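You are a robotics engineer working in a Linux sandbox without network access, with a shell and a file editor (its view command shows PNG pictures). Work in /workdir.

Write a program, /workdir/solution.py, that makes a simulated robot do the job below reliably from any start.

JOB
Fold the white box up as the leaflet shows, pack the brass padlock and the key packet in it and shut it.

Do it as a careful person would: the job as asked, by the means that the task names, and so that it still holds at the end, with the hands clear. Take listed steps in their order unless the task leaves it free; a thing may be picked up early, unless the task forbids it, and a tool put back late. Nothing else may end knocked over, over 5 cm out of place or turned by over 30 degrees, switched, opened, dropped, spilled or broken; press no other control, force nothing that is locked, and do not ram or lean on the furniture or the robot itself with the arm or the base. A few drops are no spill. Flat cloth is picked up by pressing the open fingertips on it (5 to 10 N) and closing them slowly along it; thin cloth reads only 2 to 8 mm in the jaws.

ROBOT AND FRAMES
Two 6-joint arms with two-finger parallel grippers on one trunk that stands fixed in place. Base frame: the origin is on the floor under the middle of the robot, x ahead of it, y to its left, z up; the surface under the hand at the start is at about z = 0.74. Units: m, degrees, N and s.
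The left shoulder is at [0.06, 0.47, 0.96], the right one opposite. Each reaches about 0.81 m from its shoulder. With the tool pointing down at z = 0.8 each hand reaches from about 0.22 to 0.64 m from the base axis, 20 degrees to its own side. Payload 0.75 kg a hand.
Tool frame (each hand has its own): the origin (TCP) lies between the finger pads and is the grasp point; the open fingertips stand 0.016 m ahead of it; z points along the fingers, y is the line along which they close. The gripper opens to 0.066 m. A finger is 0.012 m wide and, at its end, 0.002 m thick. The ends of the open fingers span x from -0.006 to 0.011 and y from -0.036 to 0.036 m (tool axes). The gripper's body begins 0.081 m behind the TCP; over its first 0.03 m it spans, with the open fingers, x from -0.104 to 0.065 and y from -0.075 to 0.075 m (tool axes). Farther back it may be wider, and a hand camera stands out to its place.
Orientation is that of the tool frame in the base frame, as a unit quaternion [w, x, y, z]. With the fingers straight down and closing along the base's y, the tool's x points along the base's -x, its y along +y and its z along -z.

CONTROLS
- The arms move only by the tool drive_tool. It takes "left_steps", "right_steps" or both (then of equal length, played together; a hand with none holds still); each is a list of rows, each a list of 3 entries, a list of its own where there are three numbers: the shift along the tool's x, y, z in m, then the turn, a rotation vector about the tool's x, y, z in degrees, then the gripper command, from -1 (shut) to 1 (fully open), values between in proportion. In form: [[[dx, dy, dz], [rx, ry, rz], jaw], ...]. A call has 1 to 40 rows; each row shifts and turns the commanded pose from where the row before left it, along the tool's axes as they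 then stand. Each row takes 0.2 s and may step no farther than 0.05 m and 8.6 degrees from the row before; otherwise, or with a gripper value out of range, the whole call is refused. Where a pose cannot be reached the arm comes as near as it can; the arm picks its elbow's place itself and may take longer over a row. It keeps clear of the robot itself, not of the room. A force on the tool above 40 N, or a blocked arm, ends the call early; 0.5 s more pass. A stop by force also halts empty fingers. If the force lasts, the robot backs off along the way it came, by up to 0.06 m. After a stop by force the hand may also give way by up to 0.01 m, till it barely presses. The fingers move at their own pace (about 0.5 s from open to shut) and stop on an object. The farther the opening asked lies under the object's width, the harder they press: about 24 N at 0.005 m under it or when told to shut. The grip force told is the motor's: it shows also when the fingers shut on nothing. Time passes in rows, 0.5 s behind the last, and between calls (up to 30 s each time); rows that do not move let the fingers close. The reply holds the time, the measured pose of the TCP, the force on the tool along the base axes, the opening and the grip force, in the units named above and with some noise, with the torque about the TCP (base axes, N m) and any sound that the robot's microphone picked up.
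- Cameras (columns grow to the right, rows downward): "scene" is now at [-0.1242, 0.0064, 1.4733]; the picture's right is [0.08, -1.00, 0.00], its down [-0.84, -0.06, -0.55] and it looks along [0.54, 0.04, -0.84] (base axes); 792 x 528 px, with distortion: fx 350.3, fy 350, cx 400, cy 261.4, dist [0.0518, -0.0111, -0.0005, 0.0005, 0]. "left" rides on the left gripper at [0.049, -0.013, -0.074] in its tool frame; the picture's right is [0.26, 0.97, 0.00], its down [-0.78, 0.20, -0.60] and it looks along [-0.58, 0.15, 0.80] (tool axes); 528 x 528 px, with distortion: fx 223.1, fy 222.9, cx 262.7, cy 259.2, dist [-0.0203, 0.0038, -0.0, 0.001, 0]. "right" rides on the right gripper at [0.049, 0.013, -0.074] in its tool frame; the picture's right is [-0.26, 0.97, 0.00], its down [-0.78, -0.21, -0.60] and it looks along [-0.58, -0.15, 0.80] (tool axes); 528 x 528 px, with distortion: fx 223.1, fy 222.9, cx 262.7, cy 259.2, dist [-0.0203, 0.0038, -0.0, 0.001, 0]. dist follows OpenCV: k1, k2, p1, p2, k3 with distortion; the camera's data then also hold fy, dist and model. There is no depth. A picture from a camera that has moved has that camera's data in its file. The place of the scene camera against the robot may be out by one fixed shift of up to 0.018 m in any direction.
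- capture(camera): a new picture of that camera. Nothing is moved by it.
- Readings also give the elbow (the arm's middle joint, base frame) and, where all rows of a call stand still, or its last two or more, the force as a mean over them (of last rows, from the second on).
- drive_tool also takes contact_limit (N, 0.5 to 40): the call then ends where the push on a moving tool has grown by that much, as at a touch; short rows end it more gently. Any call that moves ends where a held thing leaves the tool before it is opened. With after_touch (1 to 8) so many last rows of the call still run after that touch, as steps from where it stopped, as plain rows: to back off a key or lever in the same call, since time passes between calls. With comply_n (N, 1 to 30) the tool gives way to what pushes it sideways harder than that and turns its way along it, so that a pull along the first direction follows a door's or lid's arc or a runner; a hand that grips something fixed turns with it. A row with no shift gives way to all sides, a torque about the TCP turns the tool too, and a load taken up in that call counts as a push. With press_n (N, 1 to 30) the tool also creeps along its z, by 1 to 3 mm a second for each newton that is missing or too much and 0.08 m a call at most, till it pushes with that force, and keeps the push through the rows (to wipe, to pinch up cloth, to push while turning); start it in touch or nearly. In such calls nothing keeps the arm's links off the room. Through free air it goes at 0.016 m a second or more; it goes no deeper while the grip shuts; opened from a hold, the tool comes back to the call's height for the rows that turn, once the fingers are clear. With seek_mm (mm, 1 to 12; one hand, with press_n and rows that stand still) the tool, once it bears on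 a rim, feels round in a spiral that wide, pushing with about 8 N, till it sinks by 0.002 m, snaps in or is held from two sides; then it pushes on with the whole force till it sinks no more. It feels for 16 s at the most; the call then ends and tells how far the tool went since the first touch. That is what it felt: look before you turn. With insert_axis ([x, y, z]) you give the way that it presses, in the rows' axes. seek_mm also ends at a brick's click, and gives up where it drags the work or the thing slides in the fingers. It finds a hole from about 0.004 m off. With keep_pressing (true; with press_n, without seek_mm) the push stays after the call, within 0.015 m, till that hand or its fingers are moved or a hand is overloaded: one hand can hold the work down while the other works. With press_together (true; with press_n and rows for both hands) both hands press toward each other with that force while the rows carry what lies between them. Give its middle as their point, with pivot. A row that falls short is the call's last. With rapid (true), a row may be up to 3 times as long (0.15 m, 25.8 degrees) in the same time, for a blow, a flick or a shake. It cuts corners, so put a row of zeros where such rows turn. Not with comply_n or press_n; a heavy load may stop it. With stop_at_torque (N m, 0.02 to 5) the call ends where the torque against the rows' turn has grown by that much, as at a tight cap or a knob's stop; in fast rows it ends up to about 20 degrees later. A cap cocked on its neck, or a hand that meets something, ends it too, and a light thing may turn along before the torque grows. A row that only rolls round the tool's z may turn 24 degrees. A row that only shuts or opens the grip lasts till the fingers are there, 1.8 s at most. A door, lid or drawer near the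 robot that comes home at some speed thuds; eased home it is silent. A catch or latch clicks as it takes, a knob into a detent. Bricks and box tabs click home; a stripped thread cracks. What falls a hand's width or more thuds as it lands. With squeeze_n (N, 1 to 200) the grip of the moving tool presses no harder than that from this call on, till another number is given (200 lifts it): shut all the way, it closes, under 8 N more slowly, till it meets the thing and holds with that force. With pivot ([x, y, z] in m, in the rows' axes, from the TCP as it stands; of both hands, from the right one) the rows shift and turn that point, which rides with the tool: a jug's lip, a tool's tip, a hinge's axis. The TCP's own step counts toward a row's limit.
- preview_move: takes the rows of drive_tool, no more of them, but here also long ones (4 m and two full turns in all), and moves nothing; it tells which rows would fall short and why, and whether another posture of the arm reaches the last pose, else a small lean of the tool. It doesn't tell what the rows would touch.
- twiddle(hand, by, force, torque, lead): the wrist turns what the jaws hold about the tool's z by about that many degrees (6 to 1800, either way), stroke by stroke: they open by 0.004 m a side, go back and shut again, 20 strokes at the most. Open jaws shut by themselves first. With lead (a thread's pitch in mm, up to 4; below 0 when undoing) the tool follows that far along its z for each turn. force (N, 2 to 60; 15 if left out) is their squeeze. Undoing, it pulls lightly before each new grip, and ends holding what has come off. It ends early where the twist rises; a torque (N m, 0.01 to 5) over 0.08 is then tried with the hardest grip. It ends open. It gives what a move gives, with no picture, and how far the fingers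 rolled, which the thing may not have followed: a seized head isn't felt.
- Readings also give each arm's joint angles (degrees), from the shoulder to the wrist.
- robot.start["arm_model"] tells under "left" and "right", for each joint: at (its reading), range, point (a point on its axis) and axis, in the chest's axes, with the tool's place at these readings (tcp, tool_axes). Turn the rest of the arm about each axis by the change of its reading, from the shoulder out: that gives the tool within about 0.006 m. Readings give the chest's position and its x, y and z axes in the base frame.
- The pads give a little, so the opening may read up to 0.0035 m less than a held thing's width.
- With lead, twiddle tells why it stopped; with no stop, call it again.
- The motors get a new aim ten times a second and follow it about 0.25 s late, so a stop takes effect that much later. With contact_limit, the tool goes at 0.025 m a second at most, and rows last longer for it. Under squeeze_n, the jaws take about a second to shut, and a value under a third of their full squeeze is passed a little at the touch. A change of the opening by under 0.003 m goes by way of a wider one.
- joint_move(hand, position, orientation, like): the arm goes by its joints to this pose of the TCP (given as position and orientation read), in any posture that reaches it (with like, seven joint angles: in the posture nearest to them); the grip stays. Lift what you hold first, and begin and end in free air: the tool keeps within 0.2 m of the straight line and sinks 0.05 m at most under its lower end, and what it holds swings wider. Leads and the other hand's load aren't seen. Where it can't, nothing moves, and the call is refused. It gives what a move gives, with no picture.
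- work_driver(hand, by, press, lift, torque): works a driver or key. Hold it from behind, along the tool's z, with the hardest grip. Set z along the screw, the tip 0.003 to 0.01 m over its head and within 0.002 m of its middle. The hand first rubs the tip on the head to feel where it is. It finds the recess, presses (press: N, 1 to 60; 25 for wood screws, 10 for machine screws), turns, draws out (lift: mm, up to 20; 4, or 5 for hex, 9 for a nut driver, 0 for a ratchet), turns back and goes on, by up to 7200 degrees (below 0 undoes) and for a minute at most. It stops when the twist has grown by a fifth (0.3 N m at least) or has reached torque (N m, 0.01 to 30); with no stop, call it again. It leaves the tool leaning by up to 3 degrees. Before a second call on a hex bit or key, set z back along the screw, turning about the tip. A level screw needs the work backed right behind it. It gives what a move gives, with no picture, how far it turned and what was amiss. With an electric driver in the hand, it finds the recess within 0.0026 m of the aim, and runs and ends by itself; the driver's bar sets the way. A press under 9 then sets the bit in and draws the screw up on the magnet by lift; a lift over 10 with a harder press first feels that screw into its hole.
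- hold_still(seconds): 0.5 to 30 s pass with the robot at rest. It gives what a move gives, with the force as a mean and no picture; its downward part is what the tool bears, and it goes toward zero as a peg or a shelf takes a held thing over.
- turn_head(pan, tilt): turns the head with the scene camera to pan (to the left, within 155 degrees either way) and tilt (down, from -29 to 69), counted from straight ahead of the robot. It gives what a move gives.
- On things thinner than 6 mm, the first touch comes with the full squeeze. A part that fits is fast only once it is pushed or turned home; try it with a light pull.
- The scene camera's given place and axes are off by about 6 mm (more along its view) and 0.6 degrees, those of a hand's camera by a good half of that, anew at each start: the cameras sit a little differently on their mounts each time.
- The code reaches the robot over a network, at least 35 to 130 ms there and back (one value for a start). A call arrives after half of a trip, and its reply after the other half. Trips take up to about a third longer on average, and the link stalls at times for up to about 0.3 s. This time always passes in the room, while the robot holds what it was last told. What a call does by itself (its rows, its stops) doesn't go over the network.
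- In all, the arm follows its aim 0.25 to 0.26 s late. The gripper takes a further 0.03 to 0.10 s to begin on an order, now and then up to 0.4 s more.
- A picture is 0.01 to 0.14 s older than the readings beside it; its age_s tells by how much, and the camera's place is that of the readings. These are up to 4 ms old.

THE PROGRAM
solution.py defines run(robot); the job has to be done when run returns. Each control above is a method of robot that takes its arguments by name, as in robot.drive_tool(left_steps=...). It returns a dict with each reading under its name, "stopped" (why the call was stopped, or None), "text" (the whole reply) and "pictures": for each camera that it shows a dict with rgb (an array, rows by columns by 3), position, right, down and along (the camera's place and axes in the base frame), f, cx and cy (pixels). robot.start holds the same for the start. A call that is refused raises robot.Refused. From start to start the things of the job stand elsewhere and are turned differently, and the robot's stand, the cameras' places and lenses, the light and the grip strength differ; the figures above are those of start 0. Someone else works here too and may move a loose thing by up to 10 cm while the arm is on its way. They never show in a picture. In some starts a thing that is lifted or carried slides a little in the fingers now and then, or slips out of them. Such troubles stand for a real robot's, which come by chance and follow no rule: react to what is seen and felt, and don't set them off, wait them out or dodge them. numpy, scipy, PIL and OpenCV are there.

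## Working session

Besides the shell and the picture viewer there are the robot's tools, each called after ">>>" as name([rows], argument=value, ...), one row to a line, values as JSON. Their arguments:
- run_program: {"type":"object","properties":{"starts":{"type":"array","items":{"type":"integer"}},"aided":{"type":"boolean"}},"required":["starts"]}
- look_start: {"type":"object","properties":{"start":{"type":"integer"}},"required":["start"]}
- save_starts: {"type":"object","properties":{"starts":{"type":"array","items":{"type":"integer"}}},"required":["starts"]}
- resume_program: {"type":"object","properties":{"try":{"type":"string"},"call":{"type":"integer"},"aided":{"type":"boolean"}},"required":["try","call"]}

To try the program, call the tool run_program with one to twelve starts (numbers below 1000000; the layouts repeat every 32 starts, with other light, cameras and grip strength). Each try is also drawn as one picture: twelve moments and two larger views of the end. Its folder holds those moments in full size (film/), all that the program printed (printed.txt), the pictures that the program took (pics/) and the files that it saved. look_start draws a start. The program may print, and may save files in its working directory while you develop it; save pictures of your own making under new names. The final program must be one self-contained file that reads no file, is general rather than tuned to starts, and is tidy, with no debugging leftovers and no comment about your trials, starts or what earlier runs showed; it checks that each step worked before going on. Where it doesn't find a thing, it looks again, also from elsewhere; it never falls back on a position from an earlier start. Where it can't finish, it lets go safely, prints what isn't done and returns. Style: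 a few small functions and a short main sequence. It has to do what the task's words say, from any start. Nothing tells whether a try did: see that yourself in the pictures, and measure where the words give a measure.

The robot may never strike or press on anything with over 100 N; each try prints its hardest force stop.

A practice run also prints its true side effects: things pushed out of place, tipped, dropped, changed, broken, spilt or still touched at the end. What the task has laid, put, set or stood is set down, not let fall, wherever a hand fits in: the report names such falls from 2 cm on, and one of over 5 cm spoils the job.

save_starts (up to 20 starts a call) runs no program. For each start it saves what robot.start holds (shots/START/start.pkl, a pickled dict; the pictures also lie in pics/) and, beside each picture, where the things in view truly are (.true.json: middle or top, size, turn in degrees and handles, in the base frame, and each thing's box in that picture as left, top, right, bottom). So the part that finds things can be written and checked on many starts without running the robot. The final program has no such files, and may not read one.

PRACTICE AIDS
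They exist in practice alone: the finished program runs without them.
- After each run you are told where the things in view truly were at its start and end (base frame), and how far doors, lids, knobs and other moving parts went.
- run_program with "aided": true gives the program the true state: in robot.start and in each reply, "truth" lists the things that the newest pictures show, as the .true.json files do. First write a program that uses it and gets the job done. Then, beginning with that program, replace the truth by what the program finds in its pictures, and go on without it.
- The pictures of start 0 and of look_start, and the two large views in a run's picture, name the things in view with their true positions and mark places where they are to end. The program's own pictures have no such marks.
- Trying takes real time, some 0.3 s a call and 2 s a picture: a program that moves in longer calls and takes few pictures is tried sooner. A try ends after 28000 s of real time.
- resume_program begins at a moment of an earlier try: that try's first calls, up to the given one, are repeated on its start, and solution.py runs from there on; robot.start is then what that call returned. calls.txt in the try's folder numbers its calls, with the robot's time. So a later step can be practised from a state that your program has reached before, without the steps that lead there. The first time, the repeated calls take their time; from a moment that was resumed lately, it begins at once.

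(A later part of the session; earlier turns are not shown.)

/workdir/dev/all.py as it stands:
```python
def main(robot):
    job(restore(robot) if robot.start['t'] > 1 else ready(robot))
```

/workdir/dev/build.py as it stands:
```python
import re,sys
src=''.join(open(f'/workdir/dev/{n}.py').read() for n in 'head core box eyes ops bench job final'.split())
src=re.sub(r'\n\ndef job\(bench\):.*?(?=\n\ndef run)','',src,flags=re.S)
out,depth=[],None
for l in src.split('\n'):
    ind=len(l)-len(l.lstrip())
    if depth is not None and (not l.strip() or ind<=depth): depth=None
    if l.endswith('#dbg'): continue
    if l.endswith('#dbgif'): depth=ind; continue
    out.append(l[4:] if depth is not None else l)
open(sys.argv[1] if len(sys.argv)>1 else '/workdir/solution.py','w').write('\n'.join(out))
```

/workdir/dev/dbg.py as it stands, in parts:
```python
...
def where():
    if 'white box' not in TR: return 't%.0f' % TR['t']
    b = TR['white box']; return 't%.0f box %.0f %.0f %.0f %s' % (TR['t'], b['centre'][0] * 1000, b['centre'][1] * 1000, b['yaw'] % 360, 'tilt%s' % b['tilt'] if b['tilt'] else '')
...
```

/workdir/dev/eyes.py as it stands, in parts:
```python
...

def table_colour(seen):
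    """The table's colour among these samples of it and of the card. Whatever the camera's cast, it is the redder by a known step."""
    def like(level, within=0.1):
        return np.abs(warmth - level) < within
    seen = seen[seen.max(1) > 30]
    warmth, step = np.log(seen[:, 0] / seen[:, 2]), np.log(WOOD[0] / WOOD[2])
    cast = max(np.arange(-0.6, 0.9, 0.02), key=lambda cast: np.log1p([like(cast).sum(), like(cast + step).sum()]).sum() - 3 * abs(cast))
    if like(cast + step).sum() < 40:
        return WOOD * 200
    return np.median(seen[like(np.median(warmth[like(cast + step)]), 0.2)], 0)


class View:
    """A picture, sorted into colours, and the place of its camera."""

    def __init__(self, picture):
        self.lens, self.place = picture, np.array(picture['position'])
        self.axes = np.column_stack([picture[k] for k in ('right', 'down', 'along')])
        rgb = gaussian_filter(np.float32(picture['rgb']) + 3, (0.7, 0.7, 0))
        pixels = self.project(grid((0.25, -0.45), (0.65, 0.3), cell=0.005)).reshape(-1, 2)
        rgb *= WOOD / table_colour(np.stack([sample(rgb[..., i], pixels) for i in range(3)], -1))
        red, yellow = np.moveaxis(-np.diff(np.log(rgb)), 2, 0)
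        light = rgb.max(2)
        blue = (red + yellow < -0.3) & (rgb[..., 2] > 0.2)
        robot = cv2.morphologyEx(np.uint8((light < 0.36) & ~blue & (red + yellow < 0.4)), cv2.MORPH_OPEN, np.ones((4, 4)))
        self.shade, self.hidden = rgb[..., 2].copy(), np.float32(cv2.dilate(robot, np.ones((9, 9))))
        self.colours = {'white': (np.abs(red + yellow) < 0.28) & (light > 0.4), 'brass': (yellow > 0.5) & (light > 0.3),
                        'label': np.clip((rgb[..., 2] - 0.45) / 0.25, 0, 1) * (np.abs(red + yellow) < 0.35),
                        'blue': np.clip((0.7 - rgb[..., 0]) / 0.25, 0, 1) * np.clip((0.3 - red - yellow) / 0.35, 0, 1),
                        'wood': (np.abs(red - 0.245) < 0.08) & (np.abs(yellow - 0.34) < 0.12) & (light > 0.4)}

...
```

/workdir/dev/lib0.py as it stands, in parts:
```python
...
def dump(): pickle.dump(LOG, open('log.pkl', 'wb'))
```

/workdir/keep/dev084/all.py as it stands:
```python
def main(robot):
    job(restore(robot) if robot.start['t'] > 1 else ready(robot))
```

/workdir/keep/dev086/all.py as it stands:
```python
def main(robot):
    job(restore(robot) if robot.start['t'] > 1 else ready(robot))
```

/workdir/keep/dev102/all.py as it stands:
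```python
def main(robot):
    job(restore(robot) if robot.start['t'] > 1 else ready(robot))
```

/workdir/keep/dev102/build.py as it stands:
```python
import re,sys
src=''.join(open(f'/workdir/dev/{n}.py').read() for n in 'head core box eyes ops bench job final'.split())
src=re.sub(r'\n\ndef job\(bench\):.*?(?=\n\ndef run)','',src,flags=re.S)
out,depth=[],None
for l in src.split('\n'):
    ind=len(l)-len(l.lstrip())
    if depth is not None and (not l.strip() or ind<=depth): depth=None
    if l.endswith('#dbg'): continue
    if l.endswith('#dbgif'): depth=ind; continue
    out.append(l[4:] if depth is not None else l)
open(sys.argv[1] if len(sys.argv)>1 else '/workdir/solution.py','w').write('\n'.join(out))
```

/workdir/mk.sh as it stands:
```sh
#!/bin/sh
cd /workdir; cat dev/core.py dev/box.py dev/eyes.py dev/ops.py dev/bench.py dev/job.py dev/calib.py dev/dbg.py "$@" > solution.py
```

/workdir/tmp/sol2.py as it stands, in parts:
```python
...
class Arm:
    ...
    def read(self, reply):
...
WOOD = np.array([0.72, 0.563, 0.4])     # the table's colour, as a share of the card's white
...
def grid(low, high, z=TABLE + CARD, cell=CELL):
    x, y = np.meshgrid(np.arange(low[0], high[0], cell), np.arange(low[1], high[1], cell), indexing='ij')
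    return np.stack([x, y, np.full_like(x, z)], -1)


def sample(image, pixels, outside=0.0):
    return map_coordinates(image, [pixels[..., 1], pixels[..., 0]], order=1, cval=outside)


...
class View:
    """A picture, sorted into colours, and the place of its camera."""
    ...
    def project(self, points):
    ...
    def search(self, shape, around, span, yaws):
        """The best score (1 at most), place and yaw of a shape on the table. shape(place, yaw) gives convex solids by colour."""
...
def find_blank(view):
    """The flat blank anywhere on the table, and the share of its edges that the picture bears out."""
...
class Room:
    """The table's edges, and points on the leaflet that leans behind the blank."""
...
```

```bash
cd /workdir && python3 tmp/v3.py 105_start136 105_start138 105_start141 102_start65 102_start81 101_start134 100_start70 > tmp/o.txt; grep -v gain tmp/o.txt | cut -d/ -f2 | sort | uniq -c; grep gain tmp/o.txt; grep -v gain tmp/o.txt | grep -v -e start70 -e start134 | head -20
```

```text
     63 100_start70
     24 101_start134
      9 102_start65
      8 105_start141
      1 823 [ 0.67  6.01 17.8  21.13] [18. 45.  1.  2.  0. 28.]
  gain (1.25, 0.93, 0.75) runs/102_start65/pics/004_scene.png [0.03 0.14 0.31]
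  gain (1.35, 0.9, 0.68) runs/102_start65/pics/004_scene.png [0.03 0.14 0.32]
  gain (1.35, 0.9, 0.68) runs/102_start65/pics/030_left.png [-1.39 -1.21 -0.94]
  gain (1.25, 0.93, 0.75) runs/102_start65/pics/072_scene.png [0.03 0.13 0.32]
  gain (1.35, 0.9, 0.68) runs/102_start65/pics/072_scene.png [0.03 0.14 0.33]
  gain (1.25, 0.93, 0.75) runs/102_start65/pics/073_scene.png [0.   0.09 0.23]
  gain (0.8, 0.95, 1.1) runs/102_start81/pics/083_left.png [ 0.06  0.09 -0.32]
  gain (0.72, 0.92, 1.15) runs/102_start81/pics/083_left.png [ 0.06  0.09 -0.32]
  gain (0.72, 0.92, 1.15) runs/102_start81/pics/392_left.png [ 0.34  0.11 -0.11]
  gain (1.5, 1.5, 1.5) runs/101_start134/pics/004_scene.png [-0.46 -0.34 -0.19]
  gain (1.5, 1.5, 1.5) runs/101_start134/pics/067_scene.png [-0.46 -0.34 -0.19]
  gain (1.5, 1.5, 1.5) runs/101_start134/pics/070_scene.png [-0.45 -0.34 -0.19]
runs/105_start141/pics/012_left.png [141.55 106.01  75.45] [137.89 101.29  69.9 ]
runs/105_start141/pics/109_scene.png [119.21  90.79  64.32] [126.61  95.24  63.33]
runs/105_start141/pics/173_scene.png [124.39  95.37  65.21] [131.48  98.21  65.08]
runs/105_start141/pics/186_scene.png [125.71  96.13  65.53] [132.31  98.9   65.44]
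runs/105_start141/pics/199_scene.png [125.31  95.7   65.34] [131.91  98.39  65.3 ]
runs/105_start141/pics/212_scene.png [124.29  95.1   65.15] [131.59  98.23  65.1 ]
runs/105_start141/pics/225_scene.png [123.51  94.69  65.17] [130.88  97.69  64.98]
runs/105_start141/pics/347_left.png [128.71  94.15  65.57] [126.    91.65  61.66]
runs/102_start65/pics/066_right.png [170.64 133.36  97.  ] [168.26 129.28  88.86]
runs/102_start65/pics/110_right.png [158.15 119.88  82.63] [152.47 114.64  77.82]
runs/102_start65/pics/119_right.png [161.09 121.34  82.67] [156.38 117.24  78.46]
runs/102_start65/pics/144_right.png [153.69 115.61  78.81] [149.59 111.96  74.5 ]
runs/102_start65/pics/333_right.png [162.16 122.48  83.79] [154.02 115.76  79.01]
runs/102_start65/pics/341_right.png [152.44 114.48  77.14] [145.7  108.82  73.51]
runs/102_start65/pics/362_right.png [159.8  120.21  80.98] [152.18 114.11  77.29]
runs/102_start65/pics/370_right.png [139.59 105.46  71.65] [132.1   98.39  66.91]
runs/102_start65/pics/391_right.png [155.62 117.3   79.9 ] [147.68 110.06  75.25]
823 [ 0.67  6.01 17.8  21.13] [18. 45.  1.  2.  0. 28.]
```

```bash
cd /workdir && cat > tmp/v4.py <<'EOF'
import sys, json, glob, numpy as np, cv2, pickle, os
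sys.path.insert(0,'/workdir/tmp')
from sol2 import *
from PIL import Image
np.set_printoptions(suppress=True, precision=2, linewidth=200)
def load(p):
    J=json.load(open(p[:-4]+'.json')); J['rgb']=np.array(Image.open(p).convert('RGB')); return J
def seen_of(P):
    v=View.__new__(View); v.lens=P; v.place=np.array(P['position']); v.axes=np.column_stack([P[k] for k in ('right','down','along')])
    rgb = gaussian_filter(np.float32(P['rgb']), (0.7, 0.7, 0))
    pixels = v.project(grid((0.25, -0.45), (0.65, 0.3), cell=0.005)).reshape(-1, 2)
    return np.stack([sample(rgb[..., i], pixels, -3) for i in range(3)], -1)[::2].astype(np.float16)
files=[f for r in ('105_*','102_*','101_start134','100_start70','100_start99','101_start11[2-5]') for f in sorted(glob.glob(f'runs/{r}/pics/*.png')) if '/000_' not in f]
pickle.dump({f:seen_of(load(f)) for f in files},open('tmp/seen.pkl','wb')); print(len(files))
EOF
python3 tmp/v4.py; cat > tmp/v5.py <<'EOF'
import pickle, numpy as np
np.set_printoptions(suppress=True, precision=2, linewidth=200)
S=pickle.load(open('tmp/seen.pkl','rb')); WOOD = np.array([0.72, 0.563, 0.4])
def new(seen):
    seen = seen[seen.max(1) > 0.3 * seen.max()]
    warmth = np.log(seen[:, 0] / seen[:, 2])
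    level = np.percentile(warmth, PCT)
    for within in (0.15, 0.15):
        wood = np.abs(warmth - level) < within; level = np.median(warmth[wood])
    return np.median(seen[wood], 0), wood.mean(), wood.sum()
gains=[(1,1,1),(1.25,0.93,0.75),(1.35,0.9,0.68),(0.72,0.92,1.15),(0.5,0.5,0.5),(1.4,1.4,1.4)]
for PCT in (90,95,97):
    R={}
    for f,s in S.items():
        s=np.float32(s); R[f]=[new(np.where(s>0,np.minimum(s*g,255),s)+3) for g in gains]
    groups={}
    for f in R: groups.setdefault((f.split('/')[1],f.split('_')[-1]),[]).append(f)
    B=np.zeros(len(gains)); shares=[]; out=[]
    for fs in groups.values():
        for k in range(len(gains)):
            L=np.log([R[f][k][0] for f in fs]); C=np.diff(L); d=C-np.median(C,0); b=L[:,0]-np.median(L[:,0])
            bad=(np.abs(d.sum(1))>0.13)|(np.abs(b)>0.35); B[k]+=bad.sum()
            if k==0: out+=[(f,d[i],round(b[i],2),R[f][0][1:]) for i,f in enumerate(fs) if bad[i]]
        shares+=[R[f][0][1] for f in fs]
    print(PCT,B,np.percentile(shares,[0,0.1,1,5,50]),min(R[f][0][2] for f in R))
    for o in out[:8]: print('  ',*o)
EOF
python3 tmp/v5.py
```

```text
2492
90 [4. 6. 9. 4. 4. 8.] [0.11 0.14 0.2  0.26 0.46] 47
   runs/105_start141/pics/026_left.png [0.06 0.11] 0.16 (np.float64(0.38961635653572246), np.int64(1696))
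   runs/105_start141/pics/030_left.png [0.05 0.09] 0.16 (np.float64(0.3707073004321128), np.int64(1630))
   runs/100_start70/pics/534_left.png [ 0.05 -0.38] 0.08 (np.float64(0.12020460358056266), np.int64(47))
   runs/101_start113/pics/057_right.png [0.05 0.09] 0.13 (np.float64(0.23857142857142857), np.int64(1336))
95 [ 8. 11. 14.  9.  7. 13.] [0.06 0.08 0.2  0.26 0.46] 30
   runs/105_start141/pics/026_left.png [0.05 0.1 ] 0.15 (np.float64(0.40500804043188604), np.int64(1763))
   runs/105_start141/pics/030_left.png [0.05 0.09] 0.16 (np.float64(0.3716170115988174), np.int64(1634))
   runs/105_start142/pics/387_left.png [ 0.06 -0.36] 0.19 (np.float64(0.057057057057057055), np.int64(38))
   runs/102_start81/pics/392_left.png [ 0.06 -0.36] 0.2 (np.float64(0.06483300589390963), np.int64(33))
   runs/101_start134/pics/388_left.png [ 0.06 -0.37] 0.03 (np.float64(0.0903954802259887), np.int64(32))
   runs/100_start70/pics/534_left.png [ 0.05 -0.38] 0.08 (np.float64(0.10997442455242967), np.int64(43))
   runs/101_start113/pics/451_left.png [ 0.07 -0.36] 0.14 (np.float64(0.06564551422319474), np.int64(30))
   runs/101_start113/pics/057_right.png [0.05 0.09] 0.13 (np.float64(0.2382142857142857), np.int64(1334))
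97 [21. 23. 23. 19. 21. 22.] [0.03 0.03 0.16 0.26 0.46] 22
   runs/105_start138/pics/075_left.png [ 0.05 -0.36] 0.12 (np.float64(0.03171641791044776), np.int64(34))
   runs/105_start141/pics/026_left.png [0.05 0.11] 0.14 (np.float64(0.38295428440156215), np.int64(1667))
   runs/105_start141/pics/030_left.png [0.05 0.09] 0.14 (np.float64(0.37275415055719807), np.int64(1639))
   runs/105_start141/pics/079_left.png [ 0.07 -0.36] 0.09 (np.float64(0.05485232067510549), np.int64(39))
   runs/105_start141/pics/371_left.png [ 0.08 -0.34] 0.22 (np.float64(0.04247104247104247), np.int64(33))
   runs/105_start142/pics/387_left.png [ 0.06 -0.36] 0.19 (np.float64(0.057057057057057055), np.int64(38))
   runs/102_start106/pics/073_left.png [ 0.04 -0.36] 0.13 (np.float64(0.03146853146853147), np.int64(36))
   runs/102_start106/pics/403_right.png [ 0.08 -0.33] 0.4 (np.float64(0.05042016806722689), np.int64(30))
```

```bash
cd /workdir && sed -i 's/(0.65, 0.3), cell/(0.65, 0.4), cell/' tmp/v4.py && python3 tmp/v4.py && sed -i 's/(90,95,97)/(87,90,93)/' tmp/v5.py && python3 tmp/v5.py
```

```text
2492
87 [4. 7. 9. 6. 4. 9.] [0.1  0.14 0.2  0.25 0.42] 248
   runs/105_start141/pics/026_left.png [0.06 0.12] 0.16 (np.float64(0.4025170208376315), np.int64(1951))
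   runs/105_start141/pics/030_left.png [0.05 0.09] 0.16 (np.float64(0.3725401492874915), np.int64(1647))
   runs/101_start113/pics/057_right.png [0.05 0.09] 0.13 (np.float64(0.20714840714840715), np.int64(1333))
   runs/101_start113/pics/061_right.png [0.16 0.2 ] 0.11 (np.float64(0.10070023341113704), np.int64(302))
90 [3. 6. 8. 3. 3. 8.] [0.12 0.14 0.2  0.25 0.42] 248
   runs/105_start141/pics/026_left.png [0.06 0.12] 0.16 (np.float64(0.4025170208376315), np.int64(1951))
   runs/105_start141/pics/030_left.png [0.05 0.09] 0.16 (np.float64(0.3729925356254241), np.int64(1649))
   runs/101_start113/pics/057_right.png [0.05 0.09] 0.13 (np.float64(0.2073038073038073), np.int64(1334))
93 [3. 6. 8. 3. 3. 8.] [0.12 0.14 0.19 0.25 0.42] 248
   runs/105_start141/pics/026_left.png [0.06 0.12] 0.16 (np.float64(0.4157210645760264), np.int64(2015))
   runs/105_start141/pics/030_left.png [0.05 0.09] 0.16 (np.float64(0.3727663424564578), np.int64(1648))
   runs/101_start113/pics/057_right.png [0.05 0.09] 0.13 (np.float64(0.20683760683760682), np.int64(1331))
```

```bash
cd /workdir && cat > tmp/ed19.py <<'EOF'
import sys, re; sys.path.insert(0,'/workdir/dev'); from sub import sub
s=open('/workdir/dev/eyes.py').read()
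a=s.index('def table_colour'); b=s.index('class View:')
s=s[:a]+'''def table_colour(seen):
    """The table's colour among these samples of what lies there. Whatever the camera's cast, it is the reddest that covers much."""
    seen = seen[seen.max(1) > 0.3 * seen.max()]
    redness = np.log(seen[:, 0] / seen[:, 2])
    wood = redness == np.sort(redness)[int(0.92 * len(redness))]
    for _ in range(2):
        wood = np.abs(redness - np.median(redness[wood])) < 0.15
    return np.median(seen[wood], 0)


'''+s[b:]
s=s.replace("grid((0.25, -0.45), (0.65, 0.3), cell=0.005)","grid((0.25, -0.45), (0.65, 0.4), cell=0.005)").replace("table_colour(np.stack([sample(rgb[..., i], pixels) for","table_colour(np.stack([sample(rgb[..., i], pixels, 1) for")
open('/workdir/dev/eyes.py','w').write(s)
EOF
python3 tmp/ed19.py; python3 dev/build.py tmp/sol2.py; sed -n '/^def table_colour/,/def moved/p' dev/eyes.py; cat > tmp/v6.py <<'EOF'
import sys, json, glob, numpy as np, cv2
from PIL import Image
np.set_printoptions(suppress=True, precision=2, linewidth=200)
R=[]
for d in sorted(glob.glob('shots/*'),key=lambda s:int(s.split('/')[1])):
    for cam in ('scene','left','right'):
        g=np.float32(Image.open(f'{d}/pics/000_{cam}.png').convert('RGB'))[...,1]; J=json.load(open(f'{d}/pics/000_{cam}.json'))
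        sm=cv2.GaussianBlur(g,(0,0),2); gr=np.hypot(*np.gradient(sm)); flat=(gr<np.percentile(gr,50))&(sm>70)
        noise=np.std((g-sm)[flat])/np.mean(sm[flat]) if flat.sum()>100 else np.nan
        g1=np.hypot(*np.gradient(cv2.GaussianBlur(g,(0,0),0.5))); top=gr>np.percentile(gr,99.3)
        sharp=np.percentile(g1[top]/gr[top],75)
        R.append((d.split('/')[1],cam,noise*100,sharp,J['f']))
for cam in ('scene','left','right'):
    r=[x for x in R if x[1]==cam]
    for k,nm in ((2,'noise'),(3,'sharp'),(4,'f')):
        r.sort(key=lambda x:x[k]); print(cam,nm,'lo',[(x[0],round(float(x[k]),2)) for x in r[:4]],'med %.2f'%r[len(r)//2][k],'hi',[(x[0],round(float(x[k]),2)) for x in r[-4:]])
EOF
python3 tmp/v6.py
```

```text
def table_colour(seen):
    """The table's colour among these samples of what lies there. Whatever the camera's cast, it is the reddest that covers much."""
    seen = seen[seen.max(1) > 0.3 * seen.max()]
    redness = np.log(seen[:, 0] / seen[:, 2])
    wood = redness == np.sort(redness)[int(0.92 * len(redness))]
    for _ in range(2):
        wood = np.abs(redness - np.median(redness[wood])) < 0.15
    return np.median(seen[wood], 0)


class View:
    """A picture, sorted into colours, and the place of its camera."""

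    def __init__(self, picture):
        self.lens, self.place = picture, np.array(picture['position'])
        self.axes = np.column_stack([picture[k] for k in ('right', 'down', 'along')])
        rgb = gaussian_filter(np.float32(picture['rgb']) + 3, (0.7, 0.7, 0))
        pixels = self.project(grid((0.25, -0.45), (0.65, 0.4), cell=0.005)).reshape(-1, 2)
        rgb *= WOOD / table_colour(np.stack([sample(rgb[..., i], pixels, 1) for i in range(3)], -1))
        red, yellow = np.moveaxis(-np.diff(np.log(rgb)), 2, 0)
        light = rgb.max(2)
        blue = (red + yellow < -0.3) & (rgb[..., 2] > 0.2)
        robot = cv2.morphologyEx(np.uint8((light < 0.36) & ~blue & (red + yellow < 0.4)), cv2.MORPH_OPEN, np.ones((4, 4)))
        self.shade, self.hidden = rgb[..., 2].copy(), np.float32(cv2.dilate(robot, np.ones((9, 9))))
        self.colours = {'white': (np.abs(red + yellow) < 0.28) & (light > 0.4), 'brass': (yellow > 0.5) & (light > 0.3),
                        'label': np.clip((rgb[..., 2] - 0.45) / 0.25, 0, 1) * (np.abs(red + yellow) < 0.35),
                        'blue': np.clip((0.7 - rgb[..., 0]) / 0.25, 0, 1) * np.clip((0.3 - red - yellow) / 0.35, 0, 1),
                        'wood': (np.abs(red - 0.245) < 0.08) & (np.abs(yellow - 0.34) < 0.12) & (light > 0.4)}

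    def moved(self, place, axes):
scene noise lo [('1050', 0.62), ('1002', 0.67), ('1032', 0.69), ('31', 0.71)] med 0.87 hi [('1004', 1.22), ('9', 1.25), ('19', 1.26), ('1034', 1.5)]
scene sharp lo [('1082', 2.26), ('1006', 2.26), ('1040', 2.26), ('1015', 2.27)] med 2.51 hi [('5', 2.84), ('1016', 2.85), ('1065', 2.89), ('1024', 2.91)]
scene f lo [('1094', 292.8), ('1056', 294.2), ('1011', 294.4), ('1024', 294.7)] med 348.40 hi [('9', 413.8), ('1049', 415.5), ('1093', 415.7), ('1061', 415.8)]
left noise lo [('1041', 0.55), ('8', 0.56), ('1009', 0.57), ('11', 0.59)] med 0.82 hi [('1038', 1.13), ('1042', 1.19), ('1008', 1.25), ('1046', 1.26)]
left sharp lo [('23', 1.78), ('24', 1.82), ('1017', 1.82), ('1061', 1.82)] med 2.28 hi [('26', 2.74), ('20', 2.75), ('1042', 2.77), ('1087', 2.94)]
left f lo [('23', 223.1), ('24', 223.1), ('1017', 223.1), ('1061', 223.1)] med 223.10 hi [('26', 223.1), ('20', 223.1), ('1042', 223.1), ('1087', 223.1)]
right noise lo [('25', 0.67), ('1010', 0.76), ('0', 0.78), ('1047', 0.83)] med 1.22 hi [('1064', 1.84), ('15', 1.89), ('1032', 2.13), ('29', 2.36)]
right sharp lo [('1031', 1.75), ('1072', 1.75), ('1010', 1.83), ('1047', 1.83)] med 2.28 hi [('1063', 2.71), ('23', 2.73), ('20', 2.76), ('19', 2.82)]
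right f lo [('1031', 223.1), ('1072', 223.1), ('1010', 223.1), ('1047', 223.1)] med 223.10 hi [('1063', 223.1), ('23', 223.1), ('20', 223.1), ('19', 223.1)]
```

```bash
cd /workdir && cat > tmp/v7.py <<'EOF'
import sys, json, glob, numpy as np, cv2
sys.path.insert(0,'/workdir/tmp')
from sol2 import *
from PIL import Image
np.set_printoptions(suppress=True, precision=3, linewidth=200)
def load(p):
    J=json.load(open(p+'.json')); J['rgb']=np.array(Image.open(p+'.png').convert('RGB')); return J
def test(p,gain=(1,1,1)):
    P=load(p); P['rgb']=np.minimum(P['rgb']*np.array(gain),255); v=View(P)
    s,b=find_blank(v); room=Room(v,b); o=[]
    for thing in (padlock,packet):
        _, place, yaw = v.search(thing, (room.near + 0.22, (room.left + room.right) / 2), np.array([0.26, (room.left - room.right) / 2 + 0.03]), range(0, 360, 10))
        sc, place, yaw = v.search(thing, place, 0.03, yaw + np.r_[-12:13:4]); o+=[round(float(sc),2),place[:2]]
    print(p,gain,'%.2f'%s,b.centre[:2],'%.0f'%b.yaw,np.array([room.near,room.far,room.left,room.right]),*o)
for n in ('004','006','010'): test(f'runs/105_start139/pics/{n}_scene')
for s in (1024,1034,1069,21,11,1094): test(f'shots/{s}/pics/000_scene')
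for r in ('100_start70','105_start141'):
    for g in [(1,1,1),(1.35,0.9,0.68),(0.72,0.92,1.15),(0.5,0.5,0.5),(1.5,1.5,1.5)]: test(f'runs/{r}/pics/004_scene',g)
EOF
python3 tmp/v7.py
```

```text
runs/105_start139/pics/004_scene (1, 1, 1) 1.00 [ 0.375 -0.22 ] 168 [ 0.24   0.605  0.24  -0.73 ] 0.71 [0.382 0.098] 0.71 [0.578 0.024]
runs/105_start139/pics/006_scene (1, 1, 1) 1.00 [ 0.374 -0.216] 168 [ 0.24   0.605  0.245 -0.725] 0.71 [0.38  0.103] 0.72 [0.578 0.029]
runs/105_start139/pics/010_scene (1, 1, 1) 0.99 [ 0.373 -0.219] 168 [ 0.235  0.6    0.24  -0.725] 0.72 [0.377 0.099] 0.69 [0.573 0.025]
shots/1024/pics/000_scene (1, 1, 1) 1.00 [ 0.478 -0.081] 192 [ 0.265  0.66   0.405 -0.55 ] 0.64 [0.431 0.228] 0.73 [0.587 0.234]
shots/1034/pics/000_scene (1, 1, 1) 0.99 [ 0.372 -0.113] -17 [ 0.245  0.55   0.31  -0.635] 0.74 [0.555 0.147] 0.8 [0.367 0.225]
shots/1069/pics/000_scene (1, 1, 1) 1.00 [ 0.427 -0.086] 197 [ 0.285  0.67   0.36  -0.595] 0.72 [0.501 0.271] 0.83 [0.513 0.193]
shots/21/pics/000_scene (1, 1, 1) 1.00 [ 0.43  -0.095] 168 [ 0.26   0.6    0.365 -0.61 ] 0.71 [0.33  0.172] 0.78 [0.518 0.248]
shots/11/pics/000_scene (1, 1, 1) 1.00 [ 0.399 -0.193] 168 [ 0.26   0.62   0.265 -0.685] 0.7 [0.394 0.127] 0.78 [0.59  0.053]
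shots/1094/pics/000_scene (1, 1, 1) 0.98 [ 0.549 -0.23 ] 167 [ 0.35   0.745  0.285 -0.655] 0.74 [0.596 0.137] 0.71 [0.464 0.061]
runs/100_start70/pics/004_scene (1, 1, 1) 0.99 [ 0.534 -0.221] 167 [ 0.355  0.755  0.31  -0.655] 0.62 [0.607 0.153] 0.71 [0.471 0.077]
runs/100_start70/pics/004_scene (1.35, 0.9, 0.68) 0.99 [ 0.534 -0.22 ] 167 [ 0.355  0.755  0.305 -0.655] 0.61 [0.607 0.155] 0.72 [0.471 0.077]
runs/100_start70/pics/004_scene (0.72, 0.92, 1.15) 0.99 [ 0.534 -0.221] 167 [ 0.355  0.755  0.31  -0.655] 0.62 [0.607 0.155] 0.71 [0.471 0.077]
runs/100_start70/pics/004_scene (0.5, 0.5, 0.5) 0.99 [ 0.534 -0.221] 167 [ 0.355  0.755  0.31  -0.655] 0.61 [0.607 0.155] 0.7 [0.471 0.075]
runs/100_start70/pics/004_scene (1.5, 1.5, 1.5) 0.96 [ 0.53  -0.219] 167 [ 0.355  0.755  0.305 -0.655] 0.63 [0.607 0.153] 0.72 [0.471 0.075]
runs/105_start141/pics/004_scene (1, 1, 1) 0.99 [ 0.459 -0.097] 198 [ 0.315  0.705  0.34  -0.62 ] 0.71 [0.533 0.248] 0.74 [0.545 0.17 ]
runs/105_start141/pics/004_scene (1.35, 0.9, 0.68) 0.99 [ 0.459 -0.097] 198 [ 0.315  0.705  0.34  -0.62 ] 0.71 [0.531 0.248] 0.75 [0.545 0.17 ]
runs/105_start141/pics/004_scene (0.72, 0.92, 1.15) 0.99 [ 0.459 -0.097] 198 [ 0.315  0.705  0.34  -0.62 ] 0.7 [0.533 0.248] 0.74 [0.545 0.17 ]
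runs/105_start141/pics/004_scene (0.5, 0.5, 0.5) 0.99 [ 0.459 -0.097] 198 [ 0.315  0.705  0.34  -0.62 ] 0.7 [0.531 0.248] 0.74 [0.545 0.17 ]
runs/105_start141/pics/004_scene (1.5, 1.5, 1.5) 0.99 [ 0.458 -0.098] 198 [ 0.315  0.705  0.34  -0.62 ] 0.71 [0.533 0.248] 0.75 [0.545 0.17 ]
```

```bash
cd /workdir && cat > tmp/ends.py <<'EOF'
import sys,glob
from PIL import Image, ImageDraw
ds=sorted(d for a in sys.argv[1:] for d in glob.glob(f'/workdir/runs/{a}'))
W,H=400,300; out=Image.new('RGB',(W*4,H*((len(ds)+1)//2)))
for i,d in enumerate(ds):
    for k,cam in enumerate(('left','right')):
        fs=sorted(glob.glob(f'{d}/pics/*_{cam}.png'),key=lambda f:int(f.split('/')[-1].split('_')[0]))
        im=Image.open(fs[-1]).convert('RGB').crop((64,90,464,390)); ImageDraw.Draw(im).text((4,4),d.split('/')[-1]+' '+cam,fill='yellow')
        out.paste(im,(((i%2)*2+k)*W,(i//2)*H))
out.save('/workdir/tmp/a.png')
EOF
python3 tmp/ends.py '105_*'; cat runs/105_*/printed.txt; for d in runs/105_*; do grep -c . $d/calls.txt; done | tr '\n' ' '; ls runs/105_start136
```

```text
Stopped because the flat blank is not to be seen. Not done: find the blank, lay the padlock and the packet aside, fold the tray, fold the lid, pack the padlock and the packet, shut the lid.
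426 427 482 16 382 382 398 389 calls.txt
film
film.png
pics
printed.txt
solution.py
```

View /workdir/tmp/a.png

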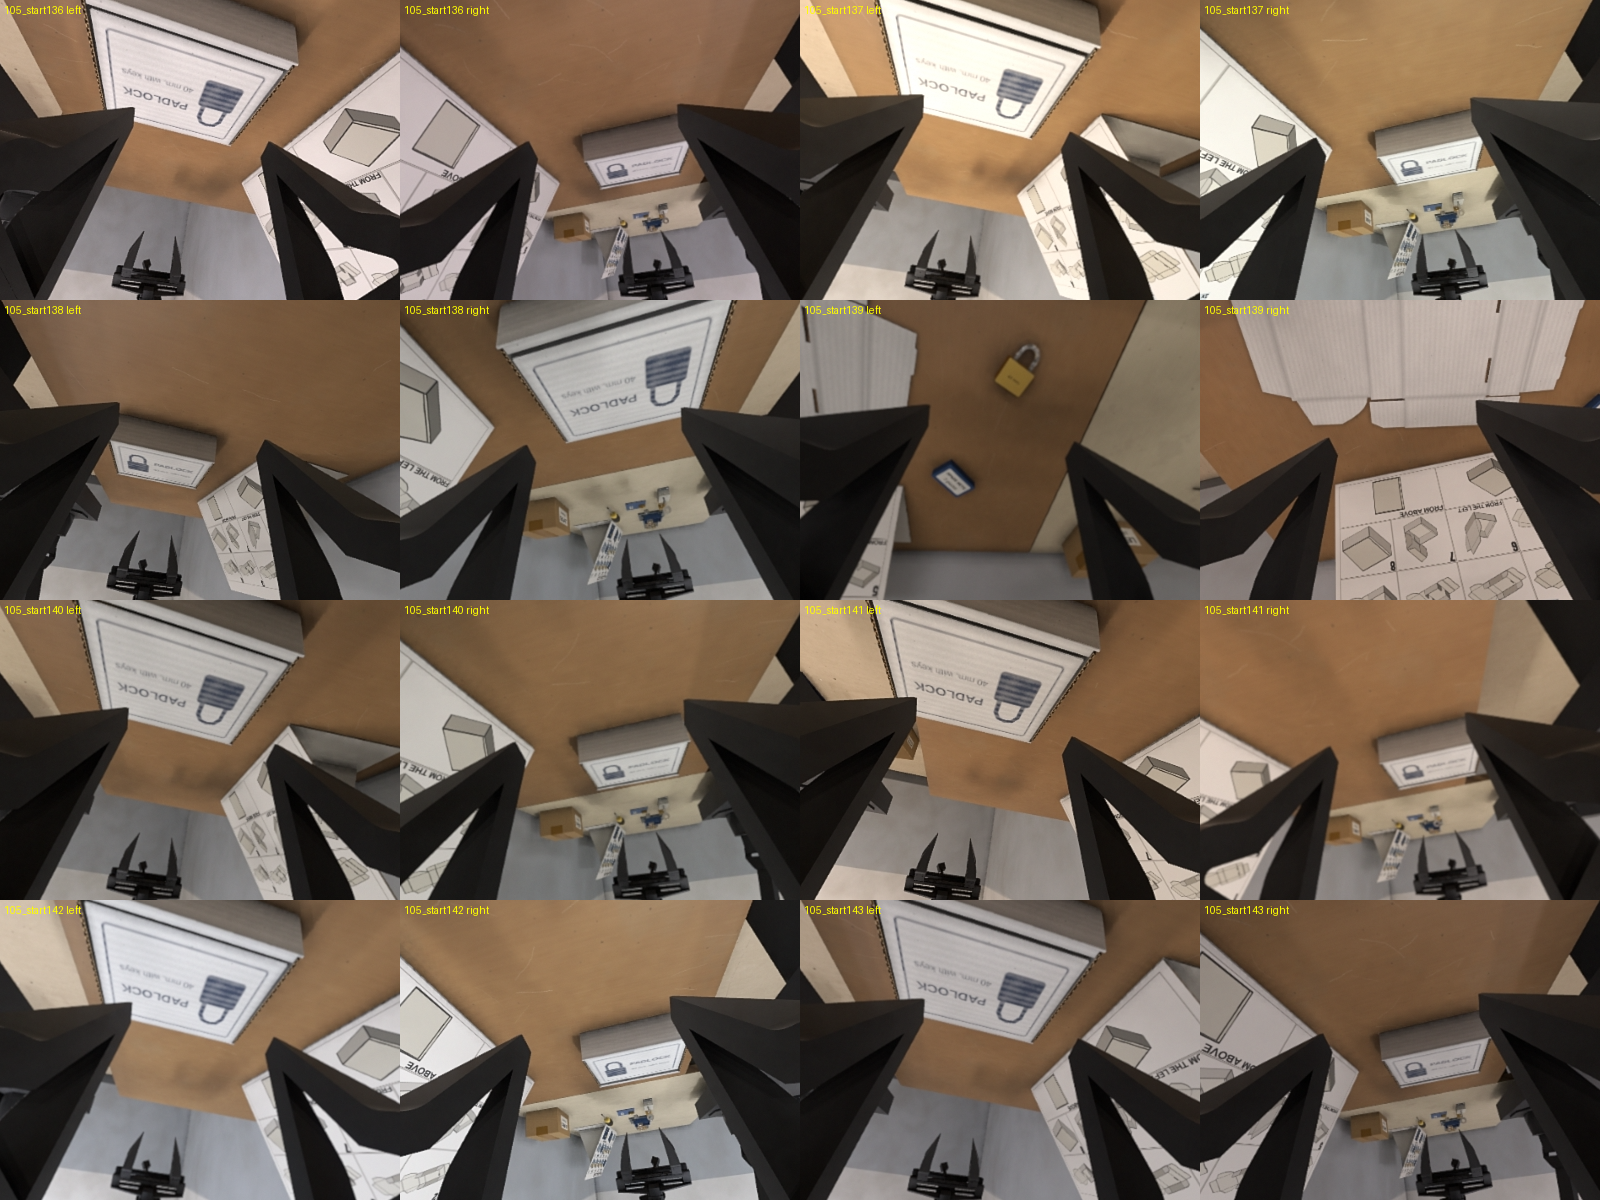

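```bash
cd /workdir; ./mk.sh dev/all.py && python3 -c "import solution"
```

```text
(no output)
```

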